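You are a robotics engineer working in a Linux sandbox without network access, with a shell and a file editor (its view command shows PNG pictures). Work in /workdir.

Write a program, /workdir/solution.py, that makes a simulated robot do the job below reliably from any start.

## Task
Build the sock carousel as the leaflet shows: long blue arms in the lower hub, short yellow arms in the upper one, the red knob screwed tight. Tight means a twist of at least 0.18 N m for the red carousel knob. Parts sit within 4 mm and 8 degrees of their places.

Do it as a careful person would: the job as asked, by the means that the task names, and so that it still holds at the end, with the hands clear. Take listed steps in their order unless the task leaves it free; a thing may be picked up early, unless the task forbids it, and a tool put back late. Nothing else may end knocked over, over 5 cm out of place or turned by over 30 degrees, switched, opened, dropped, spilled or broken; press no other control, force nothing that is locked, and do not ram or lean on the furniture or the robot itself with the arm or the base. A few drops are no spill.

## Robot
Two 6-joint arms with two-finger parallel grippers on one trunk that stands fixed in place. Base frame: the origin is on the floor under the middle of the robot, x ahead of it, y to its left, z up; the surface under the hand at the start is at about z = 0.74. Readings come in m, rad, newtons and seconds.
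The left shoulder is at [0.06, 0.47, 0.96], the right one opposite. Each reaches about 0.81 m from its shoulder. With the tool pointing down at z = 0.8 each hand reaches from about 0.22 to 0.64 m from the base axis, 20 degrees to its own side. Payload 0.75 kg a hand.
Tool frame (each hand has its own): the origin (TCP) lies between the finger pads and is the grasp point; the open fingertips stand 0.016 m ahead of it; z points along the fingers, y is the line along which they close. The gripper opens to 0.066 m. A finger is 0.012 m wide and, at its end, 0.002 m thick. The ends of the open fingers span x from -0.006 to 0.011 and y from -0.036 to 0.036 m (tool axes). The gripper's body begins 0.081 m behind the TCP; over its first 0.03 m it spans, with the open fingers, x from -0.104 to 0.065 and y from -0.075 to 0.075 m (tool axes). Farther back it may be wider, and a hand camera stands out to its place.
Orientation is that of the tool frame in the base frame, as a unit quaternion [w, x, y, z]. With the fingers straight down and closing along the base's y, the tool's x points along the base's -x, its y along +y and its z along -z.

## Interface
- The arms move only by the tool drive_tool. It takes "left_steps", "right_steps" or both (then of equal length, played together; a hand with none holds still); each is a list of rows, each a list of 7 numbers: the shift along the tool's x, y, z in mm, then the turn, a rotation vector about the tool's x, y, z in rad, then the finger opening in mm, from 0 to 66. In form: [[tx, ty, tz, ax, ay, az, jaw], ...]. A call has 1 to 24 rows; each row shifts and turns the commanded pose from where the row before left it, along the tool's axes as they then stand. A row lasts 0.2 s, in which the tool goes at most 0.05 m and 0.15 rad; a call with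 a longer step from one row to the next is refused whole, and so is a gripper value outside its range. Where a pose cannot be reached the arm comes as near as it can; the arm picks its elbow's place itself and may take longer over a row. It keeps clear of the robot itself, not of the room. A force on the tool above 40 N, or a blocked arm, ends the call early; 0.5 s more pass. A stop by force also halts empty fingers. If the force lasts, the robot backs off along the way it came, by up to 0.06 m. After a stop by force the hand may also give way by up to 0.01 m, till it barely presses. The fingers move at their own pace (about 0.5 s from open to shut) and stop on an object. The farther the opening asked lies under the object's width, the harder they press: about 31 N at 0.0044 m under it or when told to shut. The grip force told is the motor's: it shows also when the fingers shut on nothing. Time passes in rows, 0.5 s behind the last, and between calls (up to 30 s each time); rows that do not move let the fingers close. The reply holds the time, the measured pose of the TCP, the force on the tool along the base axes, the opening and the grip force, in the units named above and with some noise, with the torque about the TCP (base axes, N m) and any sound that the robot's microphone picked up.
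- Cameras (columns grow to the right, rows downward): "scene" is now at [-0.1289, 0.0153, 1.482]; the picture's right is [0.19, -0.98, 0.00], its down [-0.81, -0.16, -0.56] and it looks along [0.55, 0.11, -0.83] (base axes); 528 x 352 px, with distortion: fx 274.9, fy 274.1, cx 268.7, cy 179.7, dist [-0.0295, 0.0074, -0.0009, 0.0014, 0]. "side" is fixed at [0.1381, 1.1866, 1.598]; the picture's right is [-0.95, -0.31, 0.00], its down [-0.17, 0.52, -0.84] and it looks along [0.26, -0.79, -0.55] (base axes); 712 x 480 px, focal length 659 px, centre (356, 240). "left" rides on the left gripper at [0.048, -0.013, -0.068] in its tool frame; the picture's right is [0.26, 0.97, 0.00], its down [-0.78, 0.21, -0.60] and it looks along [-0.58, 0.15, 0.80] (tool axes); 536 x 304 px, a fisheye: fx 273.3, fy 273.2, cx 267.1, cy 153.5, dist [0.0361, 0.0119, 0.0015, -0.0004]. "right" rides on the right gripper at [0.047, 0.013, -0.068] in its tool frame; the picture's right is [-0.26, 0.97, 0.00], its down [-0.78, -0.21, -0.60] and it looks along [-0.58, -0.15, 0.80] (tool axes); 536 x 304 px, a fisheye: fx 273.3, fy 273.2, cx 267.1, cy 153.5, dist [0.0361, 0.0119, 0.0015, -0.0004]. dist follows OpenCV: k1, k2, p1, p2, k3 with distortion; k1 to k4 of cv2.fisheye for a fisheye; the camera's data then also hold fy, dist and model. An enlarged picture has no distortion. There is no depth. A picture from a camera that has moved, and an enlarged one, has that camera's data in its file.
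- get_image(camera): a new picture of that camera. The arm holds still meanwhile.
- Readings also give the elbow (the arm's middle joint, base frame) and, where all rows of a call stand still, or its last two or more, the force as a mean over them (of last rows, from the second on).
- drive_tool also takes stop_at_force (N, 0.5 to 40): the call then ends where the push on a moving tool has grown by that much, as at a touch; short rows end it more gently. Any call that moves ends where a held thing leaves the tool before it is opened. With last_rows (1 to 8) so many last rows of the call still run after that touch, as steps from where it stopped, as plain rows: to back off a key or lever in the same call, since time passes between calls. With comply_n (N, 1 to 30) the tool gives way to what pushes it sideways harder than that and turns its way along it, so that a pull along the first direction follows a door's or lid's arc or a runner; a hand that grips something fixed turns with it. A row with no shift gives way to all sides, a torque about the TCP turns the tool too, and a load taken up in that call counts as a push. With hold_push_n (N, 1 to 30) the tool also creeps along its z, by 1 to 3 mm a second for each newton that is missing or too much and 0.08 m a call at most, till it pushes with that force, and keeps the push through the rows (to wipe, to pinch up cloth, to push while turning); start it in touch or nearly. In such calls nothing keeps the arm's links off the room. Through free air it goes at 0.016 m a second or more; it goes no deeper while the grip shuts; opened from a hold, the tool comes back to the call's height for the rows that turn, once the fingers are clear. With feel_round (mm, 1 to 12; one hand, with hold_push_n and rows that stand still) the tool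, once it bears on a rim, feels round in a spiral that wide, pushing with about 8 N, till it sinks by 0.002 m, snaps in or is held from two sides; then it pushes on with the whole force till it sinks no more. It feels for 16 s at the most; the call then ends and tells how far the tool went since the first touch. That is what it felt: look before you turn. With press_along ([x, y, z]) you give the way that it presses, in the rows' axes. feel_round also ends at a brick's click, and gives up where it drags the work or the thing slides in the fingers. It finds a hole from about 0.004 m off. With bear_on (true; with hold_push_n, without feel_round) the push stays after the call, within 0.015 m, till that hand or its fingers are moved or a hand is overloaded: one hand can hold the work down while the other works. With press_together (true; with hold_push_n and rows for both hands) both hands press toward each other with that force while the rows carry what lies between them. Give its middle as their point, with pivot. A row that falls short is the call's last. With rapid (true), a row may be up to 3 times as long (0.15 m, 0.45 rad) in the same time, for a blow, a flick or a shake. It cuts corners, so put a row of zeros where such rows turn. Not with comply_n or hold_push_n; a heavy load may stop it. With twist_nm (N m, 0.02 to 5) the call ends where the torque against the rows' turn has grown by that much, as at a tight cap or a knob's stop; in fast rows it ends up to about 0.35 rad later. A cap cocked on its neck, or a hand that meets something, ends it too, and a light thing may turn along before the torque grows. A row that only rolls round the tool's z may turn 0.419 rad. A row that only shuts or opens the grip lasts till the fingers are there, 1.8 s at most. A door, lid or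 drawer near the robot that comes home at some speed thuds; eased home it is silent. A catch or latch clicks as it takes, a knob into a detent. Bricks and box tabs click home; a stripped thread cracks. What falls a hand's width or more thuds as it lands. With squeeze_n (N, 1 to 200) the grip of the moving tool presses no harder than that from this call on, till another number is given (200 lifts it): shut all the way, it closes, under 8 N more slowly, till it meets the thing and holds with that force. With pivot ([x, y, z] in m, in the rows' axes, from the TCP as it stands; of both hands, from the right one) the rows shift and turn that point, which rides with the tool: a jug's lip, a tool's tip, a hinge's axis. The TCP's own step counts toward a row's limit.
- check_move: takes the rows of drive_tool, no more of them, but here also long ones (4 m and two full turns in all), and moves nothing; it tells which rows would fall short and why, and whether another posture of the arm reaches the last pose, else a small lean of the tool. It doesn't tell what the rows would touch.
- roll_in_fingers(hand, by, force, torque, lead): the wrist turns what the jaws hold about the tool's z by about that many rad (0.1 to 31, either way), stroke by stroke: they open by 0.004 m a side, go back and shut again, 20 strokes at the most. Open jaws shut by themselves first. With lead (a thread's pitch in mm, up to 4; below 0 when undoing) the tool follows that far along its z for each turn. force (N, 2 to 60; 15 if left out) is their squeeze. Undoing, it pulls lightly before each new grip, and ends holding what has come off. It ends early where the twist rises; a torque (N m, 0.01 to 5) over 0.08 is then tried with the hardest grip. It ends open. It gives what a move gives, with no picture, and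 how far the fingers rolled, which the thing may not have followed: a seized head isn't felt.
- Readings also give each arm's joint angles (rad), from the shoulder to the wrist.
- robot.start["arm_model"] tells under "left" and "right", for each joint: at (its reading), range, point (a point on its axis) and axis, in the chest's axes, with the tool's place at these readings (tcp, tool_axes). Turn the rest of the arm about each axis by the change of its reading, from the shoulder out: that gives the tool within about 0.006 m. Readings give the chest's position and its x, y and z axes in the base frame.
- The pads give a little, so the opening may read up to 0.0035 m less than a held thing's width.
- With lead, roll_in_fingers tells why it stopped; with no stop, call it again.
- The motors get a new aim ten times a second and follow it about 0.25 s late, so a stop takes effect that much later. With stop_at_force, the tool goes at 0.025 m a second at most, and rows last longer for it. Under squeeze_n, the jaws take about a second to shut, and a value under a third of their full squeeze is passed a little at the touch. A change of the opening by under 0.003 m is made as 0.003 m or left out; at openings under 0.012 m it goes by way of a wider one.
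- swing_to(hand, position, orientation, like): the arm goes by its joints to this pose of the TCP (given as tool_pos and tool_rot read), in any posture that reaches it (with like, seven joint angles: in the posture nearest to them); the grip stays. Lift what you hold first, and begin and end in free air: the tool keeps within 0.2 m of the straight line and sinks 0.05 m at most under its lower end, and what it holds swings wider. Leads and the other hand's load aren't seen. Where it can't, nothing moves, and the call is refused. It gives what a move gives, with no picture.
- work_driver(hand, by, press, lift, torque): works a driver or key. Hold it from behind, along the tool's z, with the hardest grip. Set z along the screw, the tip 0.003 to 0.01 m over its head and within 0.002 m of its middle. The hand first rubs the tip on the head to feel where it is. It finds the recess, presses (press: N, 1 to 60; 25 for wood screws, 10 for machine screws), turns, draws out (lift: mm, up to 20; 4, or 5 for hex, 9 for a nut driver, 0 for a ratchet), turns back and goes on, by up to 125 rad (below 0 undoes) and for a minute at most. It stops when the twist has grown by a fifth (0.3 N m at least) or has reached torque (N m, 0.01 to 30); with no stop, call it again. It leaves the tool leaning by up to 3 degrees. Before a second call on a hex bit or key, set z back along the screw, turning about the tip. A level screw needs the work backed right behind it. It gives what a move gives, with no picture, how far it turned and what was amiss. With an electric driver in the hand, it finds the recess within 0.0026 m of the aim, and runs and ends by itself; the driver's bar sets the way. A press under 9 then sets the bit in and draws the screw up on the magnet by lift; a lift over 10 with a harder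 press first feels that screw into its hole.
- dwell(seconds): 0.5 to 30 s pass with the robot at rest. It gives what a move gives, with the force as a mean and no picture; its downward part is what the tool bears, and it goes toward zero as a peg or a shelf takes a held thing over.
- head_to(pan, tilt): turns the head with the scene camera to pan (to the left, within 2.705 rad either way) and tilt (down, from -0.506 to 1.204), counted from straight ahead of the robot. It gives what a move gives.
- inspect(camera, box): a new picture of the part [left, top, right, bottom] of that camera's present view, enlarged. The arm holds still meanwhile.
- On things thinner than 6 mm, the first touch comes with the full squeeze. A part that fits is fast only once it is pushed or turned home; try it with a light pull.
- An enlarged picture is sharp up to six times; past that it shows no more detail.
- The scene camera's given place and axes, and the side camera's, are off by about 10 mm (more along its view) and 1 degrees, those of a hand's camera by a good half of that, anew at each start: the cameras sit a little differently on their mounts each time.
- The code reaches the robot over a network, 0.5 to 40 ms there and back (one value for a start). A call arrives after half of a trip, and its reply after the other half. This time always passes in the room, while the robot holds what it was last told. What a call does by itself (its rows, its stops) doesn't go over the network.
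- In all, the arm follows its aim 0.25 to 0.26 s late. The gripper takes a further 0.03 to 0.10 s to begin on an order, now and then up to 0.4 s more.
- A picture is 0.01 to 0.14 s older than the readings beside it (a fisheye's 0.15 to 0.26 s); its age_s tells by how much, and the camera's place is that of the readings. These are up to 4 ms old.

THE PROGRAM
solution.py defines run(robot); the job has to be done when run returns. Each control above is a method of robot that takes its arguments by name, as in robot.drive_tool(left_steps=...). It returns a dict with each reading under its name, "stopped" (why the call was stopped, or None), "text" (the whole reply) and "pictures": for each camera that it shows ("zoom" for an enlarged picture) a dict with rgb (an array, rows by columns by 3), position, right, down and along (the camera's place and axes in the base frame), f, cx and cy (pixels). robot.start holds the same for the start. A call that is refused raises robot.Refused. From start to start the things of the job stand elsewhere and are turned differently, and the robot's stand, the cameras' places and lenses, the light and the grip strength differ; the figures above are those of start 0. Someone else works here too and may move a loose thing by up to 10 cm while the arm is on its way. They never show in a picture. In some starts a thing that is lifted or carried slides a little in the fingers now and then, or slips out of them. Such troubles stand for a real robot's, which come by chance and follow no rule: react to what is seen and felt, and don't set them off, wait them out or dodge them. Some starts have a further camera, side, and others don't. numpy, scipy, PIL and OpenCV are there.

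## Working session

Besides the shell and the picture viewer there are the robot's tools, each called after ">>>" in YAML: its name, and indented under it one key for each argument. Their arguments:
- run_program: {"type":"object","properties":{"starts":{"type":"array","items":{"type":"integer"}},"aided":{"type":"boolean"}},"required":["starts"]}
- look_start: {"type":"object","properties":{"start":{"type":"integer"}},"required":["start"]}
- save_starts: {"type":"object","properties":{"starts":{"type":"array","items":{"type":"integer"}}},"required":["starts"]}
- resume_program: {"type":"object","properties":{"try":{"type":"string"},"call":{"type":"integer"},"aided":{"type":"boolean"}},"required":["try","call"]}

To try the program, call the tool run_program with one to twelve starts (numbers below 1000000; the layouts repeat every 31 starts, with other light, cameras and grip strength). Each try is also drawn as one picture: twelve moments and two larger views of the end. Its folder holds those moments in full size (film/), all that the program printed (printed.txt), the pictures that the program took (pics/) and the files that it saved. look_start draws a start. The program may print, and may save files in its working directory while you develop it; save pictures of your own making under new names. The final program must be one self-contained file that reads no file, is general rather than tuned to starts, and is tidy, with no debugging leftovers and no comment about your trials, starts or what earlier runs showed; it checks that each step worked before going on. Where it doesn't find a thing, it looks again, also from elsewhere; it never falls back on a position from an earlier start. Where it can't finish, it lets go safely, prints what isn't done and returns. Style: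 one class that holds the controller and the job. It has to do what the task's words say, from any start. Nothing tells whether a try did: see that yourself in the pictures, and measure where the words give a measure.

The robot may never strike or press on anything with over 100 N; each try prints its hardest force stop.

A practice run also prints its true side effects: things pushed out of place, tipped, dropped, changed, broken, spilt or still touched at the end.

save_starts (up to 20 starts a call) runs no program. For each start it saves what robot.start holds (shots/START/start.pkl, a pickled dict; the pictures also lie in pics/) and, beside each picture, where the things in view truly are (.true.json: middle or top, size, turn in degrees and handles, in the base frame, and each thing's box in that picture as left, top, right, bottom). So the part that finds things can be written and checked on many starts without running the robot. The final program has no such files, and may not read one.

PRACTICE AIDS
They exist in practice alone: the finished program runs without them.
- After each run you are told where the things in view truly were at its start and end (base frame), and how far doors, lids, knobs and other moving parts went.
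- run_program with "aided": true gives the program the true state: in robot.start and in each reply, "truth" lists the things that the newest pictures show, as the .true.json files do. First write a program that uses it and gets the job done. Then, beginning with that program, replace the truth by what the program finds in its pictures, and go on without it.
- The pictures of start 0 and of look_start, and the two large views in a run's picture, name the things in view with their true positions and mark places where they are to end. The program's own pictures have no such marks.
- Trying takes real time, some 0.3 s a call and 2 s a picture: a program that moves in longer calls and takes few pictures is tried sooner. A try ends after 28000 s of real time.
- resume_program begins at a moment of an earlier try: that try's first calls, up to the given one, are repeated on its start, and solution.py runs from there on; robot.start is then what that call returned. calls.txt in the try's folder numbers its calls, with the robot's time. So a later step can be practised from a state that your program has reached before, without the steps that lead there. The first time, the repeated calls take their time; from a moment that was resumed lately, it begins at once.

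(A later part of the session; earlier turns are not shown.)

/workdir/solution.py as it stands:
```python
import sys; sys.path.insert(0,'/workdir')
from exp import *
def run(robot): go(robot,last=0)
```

```bash
cd /workdir; ls; wc -l src/*.py; cat ed.py build.sh stub.sh brief.sh; cat exp.py
```

```text
__pycache__
armfits.pkl
brief.sh
build.sh
cal0.pkl
cal2.pkl
cal5.pkl
core.py
dev.py
e1.py
e2.py
ed.py
exp.py
hubfits.pkl
lib0.py
mont.py
old
pics
runs
sc.py
shots
solution.py
src
start0
stub.sh
t1.py
t10.py
t11.py
t12.py
t13.py
t14.py
t15.py
t16.py
t17.py
t18.py
t19.py
t2.py
t3.py
t4.py
t5.py
t6.py
t7.py
t8.py
t9.py
tru.py
v
vis0.py
   190 src/10_geometry.py
    63 src/20_shapes.py
   136 src/25_models.py
   256 src/30_vision.py
    20 src/32_mosaic.py
   138 src/35_search.py
   294 src/40_motion.py
    81 src/50_looking.py
    66 src/55_calibrating.py
   177 src/60_finding.py
   259 src/70_handling.py
   285 src/75_placing.py
   170 src/80_arms.py
    62 src/90_job.py
  2197 total
import glob
def find(old):
    hits=[p for p in sorted(glob.glob('/workdir/src/*.py')) if old in open(p).read()]
    assert len(hits)==1,(hits,old[:70]); return hits[0]
def sub(old,new):
    p=find(old); s=open(p).read(); assert s.count(old)==1,('many',old[:70]); open(p,'w').write(s.replace(old,new))
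def cut(start,end,new):
    p=find(start); s=open(p).read(); i=s.index(start); j=s.index(end,i) if end else len(s); open(p,'w').write(s[:i]+new+s[j:])
#!/bin/sh
cd /workdir; cat src/*.py > core.py; python3 -c "import core"
#!/bin/sh
printf "import sys; sys.path.insert(0,'/workdir')\nfrom exp import *\ndef run(robot): %s\n" "$1" > /workdir/solution.py
cd /tmp && python3 -c "import runpy; runpy.run_path('/workdir/solution.py')['run']" && cat /workdir/solution.py
#!/bin/sh
for d in "$@"; do echo == $d $(grep CHECKPOINT $d/log.txt | tail -1); grep -E "^(PRINT|FAILED|DONE|STOP|TEXT|confirm.*False|STEP)|^[A-Za-z]*Error" $d/log.txt | awk '/^STEP/{s=$2;next}{print s": "$0}' | cut -c1-${W:-170} | head -${N:-12}; done
"dev: logging subclass"
from dev import *
import tru
from t10 import report
import builtins
core.print=lambda *a: log('PRINT',*a,[f.name for f in traceback.extract_tb(sys.exc_info()[2]) if f.filename.endswith('core.py')][1:] if sys.exc_info()[0] else '')
core.ATTEMPTS=4
D=[1,1,1,57.3,57.3,57.3]
class Dev(CarouselBuilder):
    n=0
    def snap(self,*a,**k):
        s=super().snap(*a,**k); Dev.n+=1; s.n=Dev.n; return s
    def overview(self,*a,**k):
        s=super().overview(*a,**k); Dev.n+=1; s.n=Dev.n; return s
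    def save(self,things,shots,tag):
        for s in shots: cv2.imwrite(f'{s.n:03d}_{tag}.jpg'.replace(' ',''),draw(things,s))
    def locate(self,thing,shots,*a,**k):
        p=thing.pose; m=super().locate(thing,shots,*a,**k); shots=[shots]; log(' locate',shots[0].n,thing.shape.kind,'%.2f %d'%(m,thing.score),thing.pose[:3,3],gap(p,thing.pose)*D); self.save([thing],shots,thing.shape.kind); return m
    def swing(self,hand,q):
        try: super().swing(hand,q)
        except self.robot.Refused:
            o=self.other(hand); log(' refused',hand.name,hand.q.round(),'->',q.round(),forward(hand,q)[:3,3].round(),'room %.0f'%self.room(hand,q,self.arm_points(o)),'other',o.q.round()); raise
    def creep(self,hand,point,target,*a):
        e=target-carry(hand.pose,point); a0=forward(hand,hand.aim)[:3,3]; m=super().creep(hand,point,target,*a); log('  creep',e.round(1),'cmd',(forward(hand,hand.aim)[:3,3]-a0).round(1),'->',m.round(1),'F',self.reply[hand.name+'_contact_force']); return m
    def sink(self,hand,tip,steps,*a,**k):
        z=hand.pose[2,3]; c=self.robot.n; r=super().sink(hand,tip,steps,*a,**k); log(' sink',r,'%.1f of %.1f'%(z-hand.pose[2,3],sum(steps)),'extra calls',self.robot.n-c-len(steps)); return r
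    def glide(self,hand,goal,*a,**k):
        r=super().glide(hand,goal,*a,**k); log('  glide',hand.name,goal[:3,3].round(),'miss',(goal[:3,3]-hand.pose[:3,3]).round(1),np.degrees(gap(hand.pose,goal)[3:]).round(1),'q',hand.q.round(0),'F',self.reply[hand.name+'_contact_force'],'w %.1f'%hand.width); return r
    def set_jaw(self,hand,*a):
        p=hand.pose; super().set_jaw(hand,*a)
        if a[0]==0 or len(a)>1: log('  jaw',hand.name,a,'%.1f'%hand.width,self.reply[hand.name+'_grasp_force'],(hand.pose[:3,3]-p[:3,3]).round(1))
    def spy_fit(self,f,*a,**k):
        old=core.fit; seen=[]
        def g(things,d,shots,*b): r=old(things,d,shots,*b); seen.append((things,shots)); return r
        core.fit=g
        try: return f(*a,**k),seen[-1]
        finally: core.fit=old
    def observe(self,hand,task,shots,steady=False):
        p,w=hand.held.pose,task.work.pose; c=[s.pose for s in shots]
        r,((part,work),_)=self.spy_fit(super().observe,hand,task,shots,steady); self.save([part,work],shots,'obs')
        log(' observe',[s.n for s in shots],r,'%.2f %.2f'%(part.match,work.match),'part',(gap(p,part.pose)*D).round(1),'work',(work.pose[:3,3]-w[:3,3]).round(1),np.degrees(gap(w,work.pose)[3:]).round(1),'cam',*[(s.pose-a)[:3,3].round(1) for s,a in zip(shots,c)],'sep %.0f'%angle(shots[0].pose[:3,3]-w[:3,3]-(238*UP if task.work is self.foot else 0),shots[-1].pose[:3,3]-w[:3,3]-(238*UP if task.work is self.foot else 0)),'tip',(carry(inv(task.goal()),carry(part.pose,task.tip))-task.tip).round(1)); return r
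    def height_of(self,part,task,shot):
        c=shot.pose; r,(pair,_)=self.spy_fit(super().height_of,part,task,shot); self.save(pair,[shot],'conf'); log(' height',shot.n,part.name,r and round(r,1),np.array([t.match for t in pair]),'cam',(shot.pose-c)[:3,3].round(1)); return r
    def confirm(self,part):
        r=super().confirm(part); log('confirm',part.name,r); return r
    def measure_grip(self,hand):
        p=hand.held.pose; old=self.snap; keep=[]
        def sn(*a,**k): keep.append(old(*a,**k)); return keep[-1]
        self.snap=sn
        try: super().measure_grip(hand)
        finally: del self.snap
        if keep: self.save([hand.held],keep,'grip'); log(' grip',keep[0].n,(gap(p,hand.held.pose)*D).round(1))
    def plan_fetch(self,thing,later):
        t=time.process_time(); p=super().plan_fetch(thing,later); log('plan',thing.name,thing.pose[:3,3].round(),p and (p.hand.name,p.last.name,p.grasp.style,p.final.style,'room %.1f cost %.0f'%(p.room,p.cost),p.q.round()),'%.1fs'%(time.process_time()-t)); return p
    def enter(self,hand,task):
        log('enter',hand.name,hand.held.name,' '.join('%s=%s'%(k,np.round(v)) for k,v in vars(task.way).items())); return super().enter(hand,task)
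    def meeting(self,g,*a):
        t=time.process_time(); q=super().meeting(g,*a); log('meeting',q.round(),forward(g,q)[:3,3].round(),'%.1fs'%(time.process_time()-t)); return q
    def survey(self,hand):
        t=time.process_time(); shots=super().survey(hand); self.save(self.things+self.boards,shots,'survey'); pickle.dump([pack(s)|dict(screens=s.screens) for s in shots],open(f'survey_{hand.name}.pkl','wb')); log('survey',[s.size for s in shots],[int(s.f) for s in shots],'%.0fs'%(time.process_time()-t)); return shots
    def first_look(self):
        s=super().first_look(); pickle.dump(pack(s)|dict(screens=s.screens),open('scene.pkl','wb')); log('rough',self.front,report(self,start_no())); return s
    def calibrate_all(self,shot):
        e=self.eye; super().calibrate_all(shot); log('eye',gap(e,self.eye)*D,self.front); log('cal',[(h.offset,gap(h.nominal,h.mount)[:3]) for h in self.hands],np.array([s.miss for s in self.sightings]))
    def prepare(self):
        super().prepare(); log('fine',report(self,start_no(),False),np.array([x.match for x in self.boards]))
    def search(self,name,shots,region):
        t=super().search(name,shots,region)
        if region.sum()<2000 or self.lost:
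            self.save([t],shots,'exam'); log(' examine',shots[0].n,name,'%.2f'%t.match,t.pose[:3,3].round(1),'hd %.0f tilt %.0f'%(heading(t.pose[:3,0]),angle(t.pose[:3,2],UP)))
        return t
    def turn_hub(self,hub,turn):
        p=hub.pose; log('turn',turn); super().turn_hub(hub,turn); log(' turned %.1f'%heading((inv(p)@hub.pose)[:3,0]))
    def find_turn(self,hand,hub):
        old=core.fit; t=time.process_time()
        def f(things,d,shots,*a):
            r=old(things,d,shots,*a); self.save(things,shots,'turn'); log(' find_turn',shots[0].n,np.array([x.match for x in things]),np.array([heading(x.pose[:3,0])%72 for x in things]).round(1)); return r
        core.fit=f
        try: super().find_turn(hand,hub)
        finally: core.fit=old
    def checkpoint(self,tag):
        r=self.robot; self.robot=None; rep=self.reply; self.reply=None; pickle.dump((self,Dev.n),open(f'cp_{tag}.pkl','wb')); self.robot=r; self.reply=rep; log('CHECKPOINT',tag,'call',r.n,'t',rep['time'],'real %.0f cpu %.0f'%(time.time()-r.t0,time.process_time()))
def start_no(): return int(os.getcwd().split('start')[-1].split('_')[0])
def resume(robot,run,tag):
    b,Dev.n=pickle.load(open(f'/workdir/runs/{run}/cp_{tag}.pkl','rb')); r=Spy(robot); now=robot.start; r.start=pickle.load(open(f'/workdir/runs/{run}/start.pkl','rb')); pickle.dump(r.start,open('start.pkl','wb')); b.robot=r; b.note(now)
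    for t in b.things+b.boards+b.lost: t.shape=SHAPES[t.name]
    return b
def go(robot,run=None,tag=None,last=99):
    try:
        if run: b=resume(robot,run,tag)
        else: b=Dev(Spy(robot)); pickle.dump(robot.start,open('start.pkl','wb'))
        for k,step in enumerate(b.steps()):
            if run and k<=tag: continue
            if k>last: break
            log('STEP',k,step[0].__name__,[a for a in step[1:] if not isinstance(a,Record)]); b.persist(*step); b.checkpoint(k)
        log('DONE')
        return b
    except Exception: log('FAILED',traceback.format_exc())
```

```bash
cd /workdir; cat src/10_geometry.py src/20_shapes.py src/25_models.py
```

```text
"""Builds the sock carousel.  Lengths are in mm, poses are 4 x 4 matrices in the base frame."""
import functools
import itertools
from types import SimpleNamespace

import cv2
import numpy as np
from numpy.linalg import inv, norm
from scipy.linalg import block_diag
from scipy.sparse.csgraph import dijkstra
from scipy.spatial import ConvexHull, cKDTree
from scipy.spatial.distance import cdist
from scipy.spatial.transform import Rotation

UP = np.array([0.0, 0.0, 1.0])
# A colour is a wedge: rows of weights for log(R/G), log(G/B) and the light thrown back by wood, and an offset.
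COLOURS = {"blue": [(-1, -1, 0.7, -0.15), (0, -2, 1, 0.05)], "yellow": [(-2, 1, 0, -0.1), (0, 1.5, 0, -0.4)],
           "teal": [(-1, 0, 0.3, -0.15), (0, 2, 0, 0.4)], "red": [(1, -1, 0, -0.15), (1.5, 0, 0, -0.45)],
           "wood": [(1, 1, 0, -0.25)]}
EDGE_KINDS = ("rim", "dark", "edge")


class Record(SimpleNamespace):
    __eq__, __ne__, __hash__ = object.__eq__, object.__ne__, object.__hash__


# ---------------------------------------------------------------------------- poses

def frame(place=(0, 0, 0), turn=(0, 0, 0)):
    """A pose from a place and a rotation vector or matrix."""
    pose = np.eye(4)
    pose[:3, 3] = place
    pose[:3, :3] = turn if np.ndim(turn) == 2 else cv2.Rodrigues(np.array(turn, float))[0]
    return pose


def at(x=0.0, y=0.0, z=0.0):
    pose = np.eye(4)
    pose[:3, 3] = x, y, z
    return pose


def about(axis, degrees):
    pose, c, s = np.eye(4), np.cos(np.radians(degrees)), np.sin(np.radians(degrees))
    i, j = (axis + 1) % 3, (axis + 2) % 3
    pose[i, i], pose[i, j], pose[j, i], pose[j, j] = c, -s, s, c
    return pose


def rx(degrees):
    return about(0, degrees)


def ry(degrees):
    return about(1, degrees)


def rz(degrees):
    return about(2, degrees)


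def carry(pose, points):
    return np.asarray(points, float) @ pose[:3, :3].T + pose[:3, 3]


def unit(vector):
    return np.asarray(vector) / (norm(vector) + 1e-12)


def rotvec(pose):
    return Rotation.from_matrix(pose[:3, :3]).as_rotvec()


def gap(a, b):
    """Shift and rotation vector from pose a to pose b, in a's axes."""
    step = inv(a) @ b
    return np.r_[step[:3, 3], rotvec(step)]


def nudge(pose, step):
    return pose @ frame(step[:3], step[3:])


def adjoint(relative):
    """Turns a small step of one frame into that of a frame which is fixed to it."""
    back = relative[:3, :3].T
    return np.block([[back, back @ np.cross(relative[:3, 3], np.eye(3))], [np.zeros((3, 3)), back]])


def between(a, b, share):
    return nudge(a, gap(a, b) * share)


def heading(vector):
    return np.degrees(np.arctan2(vector[1], vector[0]))


def wrap(degrees, period=360):
    return (degrees + period / 2) % period - period / 2


def angle(a, b):
    return np.degrees(np.arccos(np.clip(unit(a) @ unit(b), -1, 1)))


def swing_onto(a, b):
    """The least rotation that takes direction a to direction b."""
    return frame(turn=unit(np.cross(a, b)) * np.radians(angle(a, b)))


def placed(pose, place):
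    return frame(place, pose[:3, :3])


# ---------------------------------------------------------------------------- kinematics

def links(hand, q):
    """Frames at the shoulder, the elbow, the wrist and the TCP for six joint angles in degrees."""
    shoulder = at(*hand.shoulder) @ rz(q[0]) @ ry(q[1])
    elbow = shoulder @ at(z=hand.upper) @ ry(q[2])
    wrist = elbow @ at(z=hand.fore) @ rz(q[3]) @ ry(q[4])
    return shoulder, elbow, wrist, wrist @ at(z=hand.tool) @ rz(q[5])


def forward(hand, q):
    return links(hand, q)[3]


def jacobian(hand, q):
    """Motion of the tool, as gap() gives it, for a degree of each joint."""
    shoulder, elbow, wrist, tool = links(hand, q)
    axes = np.array([UP, shoulder[:3, 1], elbow[:3, 1], elbow[:3, 2], wrist[:3, 1], wrist[:3, 2]])
    pivots = np.array([shoulder, shoulder, elbow, wrist, wrist, wrist])[:, :3, 3]
    shifts = np.cross(axes, tool[:3, 3] - pivots)
    return np.radians(np.c_[shifts @ tool[:3, :3], axes @ tool[:3, :3]].T)


def joint_step(hand, q, step, damping=0.02):
    """The small joint motion that best makes a step of the tool; stays small near a singularity."""
    scale = np.array([1, 1, 1, 60, 60, 60])
    motion = jacobian(hand, q) * scale[:, None]
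    return np.linalg.solve(motion.T @ motion + damping ** 2 * np.eye(6), motion.T @ (step * scale))


def postures(hand, pose):
    """The elbow-up joint angles that give a tool pose, whatever the joints' ranges."""
    wrist = pose[:3, 3] - hand.tool * pose[:3, 2] - hand.shoulder
    bend = (wrist @ wrist - hand.upper ** 2 - hand.fore ** 2) / (2 * hand.upper * hand.fore)
    if abs(bend) >= 1:
        return []
    bend = np.arccos(bend)
    lean = np.arctan2(norm(wrist[:2]), wrist[2]) - np.arctan2(
        hand.fore * np.sin(bend), hand.upper + hand.fore * np.cos(bend))
    base = [heading(wrist), np.degrees(lean), np.degrees(bend)]
    rest = (rz(base[0]) @ ry(base[1] + base[2]))[:3, :3].T @ pose[:3, :3]
    found = []
    for roll in heading(rest[:, 2]), wrap(heading(rest[:, 2]) + 180):
        level = rz(-roll)[:3, :3] @ rest
        found.append(np.r_[base, roll, heading(level[[2, 0], 2]), heading(level[1, [1, 0]])])
    return found


def inverse(hand, pose, spare=4):
    """The posture within the joints' ranges that has the forearm least rolled, or None."""
    good = [q for q in postures(hand, pose)
            if (q > hand.low + spare).all() and (q < hand.high - spare).all() and abs(q[3]) < 115]
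    return min(good, key=lambda q: abs(q[3]), default=None)


def hand_from(model, chest):
    """The arm's dimensions, and how its readings map to the joint angles used here."""
    moving = [0, 1, 3, 4, 5, 6]
    points = (np.array(model["point"]) + chest) * 1000
    tool = frame((np.array(model["tcp"]) + chest) * 1000,
                 Rotation.from_matrix(np.transpose(model["tool_axes"])).as_matrix())
    hand = Record(shoulder=points[1], upper=norm(points[3] - points[1]), moving=moving,
                 fore=norm(points[5] - points[3]), tool=norm(tool[:3, 3] - points[5]))
    q = min(postures(hand, tool), key=lambda q: abs(q[3]))
    axes = tool[:3, :3] @ jacobian(hand, q)[3:]
    hand.sign = np.sign((axes.T * np.array(model["axis"])[moving]).sum(1))
    hand.zero = q - hand.sign * np.degrees(model["at"])[moving]
    ends = hand.zero[:, None] + hand.sign[:, None] * np.degrees(model["range"])[moving]
    hand.low, hand.high = ends.min(1), ends.max(1)
    hand.low[2] = 16
    return hand


def tool_reading(reply, name):
    return frame(np.array(reply[name + "_tool_pos"]) * 1000,
                 Rotation.from_quat(np.roll(reply[name + "_tool_rot"], -1)).as_matrix())


# ---------------------------------------------------------------------------- shapes

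def ring(radius, z, sides=40):
    turns = np.arange(sides) * 2 * np.pi / sides
    return np.c_[radius * np.cos(turns), radius * np.sin(turns), np.full(sides, z)]


def lathe(*profile):
    return np.vstack([ring(radius, z) for radius, z in profile])


def block(xs, ys, zs):
    return np.array(list(itertools.product(xs, ys, zs)), float)


def solid(corners):
    """A convex body: its corners, its faces as half-spaces and a ball round it."""
    hull = ConvexHull(corners)
    faces = hull.equations[np.unique(hull.equations.round(3), axis=0, return_index=True)[1]]
    middle = (corners.min(0) + corners.max(0)) / 2
    return Record(corners=corners, faces=faces, middle=middle, radius=norm(corners - middle, axis=1).max(),
                  low=corners.min(0), high=corners.max(0), triangles=corners[hull.simplices])


def skin(solids, pitch=4.0):
    """Points about a pitch apart on the surfaces of convex bodies."""
    points = []
    for triangle in np.vstack([piece.triangles for piece in solids]):
        n = int(norm(triangle - np.roll(triangle, 1, 0), axis=1).max() / pitch * 1.5) + 1
        i, j = np.nonzero(np.add.outer(np.arange(n + 1), np.arange(n + 1)) <= n)
        points.append(np.c_[i, j, n - i - j] @ triangle / n)
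    points = np.vstack(points)
    points = points[np.argsort(-norm(points - points.mean(0), axis=1))]
    return points[np.unique((points / pitch).round(), axis=0, return_index=True)[1]]


def shape(kind, colour, pieces, marks=(), extras=(), rough=0.1, **more):
    """A thing's model: the convex pieces whose outline shows, marks on its top and bottom, and further pieces."""
    solids = [solid(corners) for corners in (*pieces, *extras)]
    corners = np.vstack([piece.corners for piece in solids])
    middle = (corners.min(0) + corners.max(0)) / 2
    return Record(kind=kind, colour=colour, shown=len(pieces), solids=solids, marks=list(marks), corners=corners,
                  points=skin(solids), key=skin(solids[:len(pieces)], 12), middle=middle, radius=norm(corners - middle, axis=1).max(),
                  height=corners[:, 2].max(), rough=rough, **more)


def pierced(piece, eye, points, reach):
    """Which rays from the eye through the points meet a convex body within a share of their length."""
    start = piece.faces[:, :3] @ eye + piece.faces[:, 3]
    rate = (points - eye) @ piece.faces[:, :3].T
    cross = -start / np.where(np.abs(rate) < 1e-9, 1e-9, rate)
    enter, leave = np.where(rate < 0, cross, 0).max(1), np.where(rate >= 0, cross, np.inf).min(1)
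    return enter < np.minimum(leave, reach)


def distance(piece, points, limit):
    """About how far the nearest point lies outside a convex body, up to a limit."""
    near = points[((points > piece.low - limit) & (points < piece.high + limit)).all(1)]
    if not len(near):
        return limit
    return min(limit, (near @ piece.faces[:, :3].T + piece.faces[:, 3]).max(1).min())


def hub_shape(colour):
    slot = np.array([(12.65, -4.27, 24), (24.4, -4.27, 24), (24.4, 4.27, 24), (12.65, 4.27, 24)])
    marks = [(carry(rz(72 * i), slot), "dark") for i in range(5)] + [(ring(5.57, z), "dark") for z in (0, 24)]
    return shape("hub", colour, [lathe((28, 0), (29, 1), (29, 23), (28, 24))], marks)


def arm_shape(colour, end, pegs):
    """The origin is the middle of the tenon's root, x runs out along the bar."""
    bar = np.vstack([block((-5.25, end), (-3.2, 3.2), (0.5, 9)), block((-4.75, end - 0.5), (-3.7, 3.7), (0.5, 9)),
                     block((-4.75, end - 0.5), (-3.2, 3.2), (0, 9.5))])
    tenon = np.vstack([block((-5.45, 5.45), (-3.8, 3.8), (0, -17.6)), block((-3.8, 3.8), (-2.2, 2.2), (-20.3,))])
    return shape("arm", colour, [bar, tenon], extras=[block((x - 4.5, x + 4.5), (-3.3, 3.3), (-23, 0)) for x in pegs], end=end)


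def board_shape(dowels):
    """A board with its rack of two notched rails, and its dowels."""
    rails = [block((x - 3, x + 3), (-100, 100), (8, 35)) for x in (21, 63)]
    notches = [block((x - 3, x + 3), (y + side - 2, y + side + 2), (35, 42))
               for x in (21, 63) for y in range(-80, 81, 40) for side in (-7, 7)]
    dowels = [lathe((6, 8), (6, 24)) + (x, y, 0) for x, y in dowels]
    return shape("board", "wood", [block((-130, 130), (-125, 125), (0, 8))], extras=rails + notches + dowels,
                 half=np.array([130, 125]))


SHAPES = {
    "foot": shape("foot", None, [lathe((75, 0), (75, 11), (14, 20)), lathe((4.95, 20), (4.95, 224.4)),
                                 lathe((3.9, 224.4), (3.9, 235.6)), lathe((3.1, 235.6), (3.1, 238))]),
    "post": shape("post", None, [lathe((12, 0), (12, 75))],
                  [(ring(radius, z), kind) for radius, kind in ((12, "edge"), (6.5, "dark")) for z in (0, 75)]),
    "blue hub": hub_shape("blue"),
    "blue arm": arm_shape("blue", 121.7, (46, 80, 114)),
    "spool": shape("spool", None, [lathe((27, 10.7), (27, 13.5)), lathe((11.5, 13.5), (11.5, 56))],
                   [(ring(11.5, 56), "edge"), (ring(5.6, 56), "dark")], [lathe((11.5, 0), (11.5, 10.7))]),
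    "yellow hub": hub_shape("yellow"),
    "yellow arm": arm_shape("yellow", 87.8, (46, 80)),
    "cover": shape("cover", "teal", [lathe((28, 10.7), (28, 18.8), (22.3, 23), (11, 26)), lathe((11.5, 0), (11.5, 10.7))],
                   [(ring(5.6, 26), "dark")]),
    "knob": shape("knob", "red", [lathe((9.4, 0), (9.4, 14)), lathe((14.2, 14), (14.2, 25.8), (9.7, 28))], rough=0.6),
    "left board": board_shape([(-75, -16)]),
    "right board": board_shape([(-75, 89), (-75, -89)]),
}
HOLDS = {"foot": (10, (60, 90)), "post": (24, (60, 45)), "hub": (58, (14, 17)), "spool": (23, (42, 34)),
         "cover": (56, (15,)), "knob": (29, (20,))}
SIDE_TILTS = {"post": 90, "hub": 90, "spool": 110, "cover": 30, "knob": 72}
SEATS = {"foot": 0, "post": 20, "blue hub": 95, "spool": 119, "yellow hub": 175, "cover": 199, "knob": 225}
PARTS = {"left": ["blue hub", "knob", "post"] + ["blue arm"] * 5,
         "right": ["yellow hub", "cover", "spool"] + ["yellow arm"] * 5}

FINGER = np.vstack([block((-4, 9), (0.5, 3), (16,)), block((-32, 32), (0.5, 26), (-60, -81))])
FINGERS = [solid(FINGER), solid(FINGER * (1, -1, 1))]
HAND_BODY = [solid(block((-35, 35), (-75, 75), (-81, -125))), solid(block((-35, 35), (-35, 35), (-125, -200))),
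             solid(block((-104, -30), (-24, 24), (-81, -140))), solid(block((25, 65), (-28, 28), (-54, -90)))]
HAND_POINTS, FINGER_POINTS = skin(HAND_BODY, 10), skin(FINGERS[:1], 6)
FOREARM_POINTS = np.vstack([ring(45, z, 12) for z in range(0, 331, 15)])
FOREARM = solid(np.vstack([ring(35, 0, 8), ring(35, 330, 8)]))
LEAFLET_ROOM = block((410,), range(-290, 291, 10), range(0, 301, 10))
BODY_ROOM, WRIST_RADIUS = 4, 50
TABLE, STAND_FRONT, STAND_TOP, BOARD_TOP = 740.0, 215, 835.0, 8
SLOT_RADIUS, ROD_TOP, RAIL_TOP, TENON = 18.5, 238, 35, 20.3
PITCH, TWIST, ATTEMPTS = 1.25, 0.28, 8
TABLE_VIEW = block((260, 780), (-520, 640), (TABLE, TABLE + 60))


def finger_poses(tool, jaw):
    return tool @ at(y=jaw / 2), tool @ at(y=-jaw / 2)


def hand_bodies(jaw, load=None):
    """The convex bodies of a hand and its load: their poses in the tool's frame, and the room each is given."""
    bodies = [(pose, piece, 0) for pose, piece in zip(finger_poses(np.eye(4), jaw), FINGERS)]
    bodies += [(np.eye(4), piece, BODY_ROOM) for piece in HAND_BODY]
    return bodies + [(load.grip, piece, 0) for piece in (load.shape.solids if load else ())]


def hand_points(jaw):
    finger = FINGER_POINTS + (0, jaw / 2, 0)
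    return np.vstack([HAND_POINTS, finger, finger * (1, -1, 1)])


def room_round(bodies, points, limit):
    points = points[norm(points - (0, 0, -80), axis=1) < 220 + limit]
    for pose, piece, pad in bodies:
        limit = min(limit, distance(piece, carry(inv(pose), points), limit + pad) - pad)
    return limit


def opening(hand):
    return max(hand.jaw, hand.width)


def friction_band(hand, q):
    """How far a command has to lie from each joint's angle to move it down, and to move it up."""
    _, elbow, wrist, tool = frames = links(hand, q)
    upper, fore, tip = np.diff([pose[:3, 3] for pose in frames], axis=0) @ rz(q[0])[:3, 0] / 1000
    twist, bend = np.cross(UP, tool[:3, 2]) @ np.c_[elbow[:3, 2], wrist[:3, 1]]
    down = [-0.13, -0.25 - 4.5 * upper - 4.7 * fore - 2.3 * tip, -0.14 - 2 * fore - 0.4 * tip, -0.16, -0.18, -0.1]
    up = [0.13, 0.16 - 1.9 * upper - fore - tip, 0.29 - 0.9 * fore - 0.6 * tip, 0.15, 0.29, 0.1]
    return np.array([down, up]) - (0, 0, 0, 0.5 * twist, 0.15 * bend, 0)


def strain(q):
    """How awkward a posture is for fine work."""
    return abs(q[3]) / 8 + max(abs(q[4]) - 60, 0) / 3 + max(25 - abs(q[4]), 0) + max(45 - q[2], 0) / 2


def slot_pose(hub_pose, k):
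    return hub_pose @ rz(72 * k) @ at(SLOT_RADIUS, 0, 24)


def grasps(model):
    """Ways to hold a thing: the tool's pose in the thing's frame, its lean, and the thing's width there."""
    found = []
    if model.kind != "arm":
        width, heights = HOLDS[model.kind]
        leans = (0,) if model.kind == "knob" else (0, 15, 25, 32, 40, 50, 62, 70, 80, 90, -15, -30, -65)
        for height, lean, bearing in itertools.product(heights, leans, range(0, 360, 15)):
            tool = at(z=height) @ rz(bearing) @ ry(180 - lean) @ at(-2, 0, -9 if model.kind == "knob" else -6)
            found.append(Record(tool=tool, lean=lean, width=width, style=(height, lean), place=height))
        return found
    for x, lean, turn, depth in itertools.product((14, 22, 30, 38, 46, 54, 63, 72, 85, 100), range(-60, 61, 15), (0, 180), (11, 5)):
        tool = at(x, 0, 4.7) @ ry(180 + lean) @ rz(turn) @ at(-2, 0, -depth)
        found.append(Record(tool=tool, lean=lean, width=7.5, style=(0, x, lean, turn), place=x))
    for x, lean, turn, roll, shift in itertools.product((22, 29, 63, 97), range(-30, 31, 15), (0, 180), (90, -90, 180), (0, -4, 4)):
        tool = at(x, 0, 4.7) @ rx(roll) @ ry(180 + lean) @ rz(turn) @ at(-2, shift, -13.5 - abs(lean) / 12)
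        found.append(Record(tool=tool, lean=lean, width=7.5 if roll == 180 else 9.5, style=(roll, x, lean, turn), place=x))
    return [grasp for grasp in found if grasp.place < model.end - 8]


def gripped(relative, grasp, model):
    """A thing's pose in the tool's frame once the jaws have centred it and squared it up."""
    across = grasp.tool[:3, 1] if model.kind == "arm" else unit(relative[1, :3] * (1, 1, 0))
    middle = np.array([grasp.place, 0, 4.7]) if model.kind == "arm" else grasp.place * UP
    square = swing_onto(relative[:3, :3] @ across, np.array([0, 1, 0])) @ placed(relative, 0)
    return at(*carry(relative, middle) * (1, 0, 1)) @ square @ at(*-middle)
```

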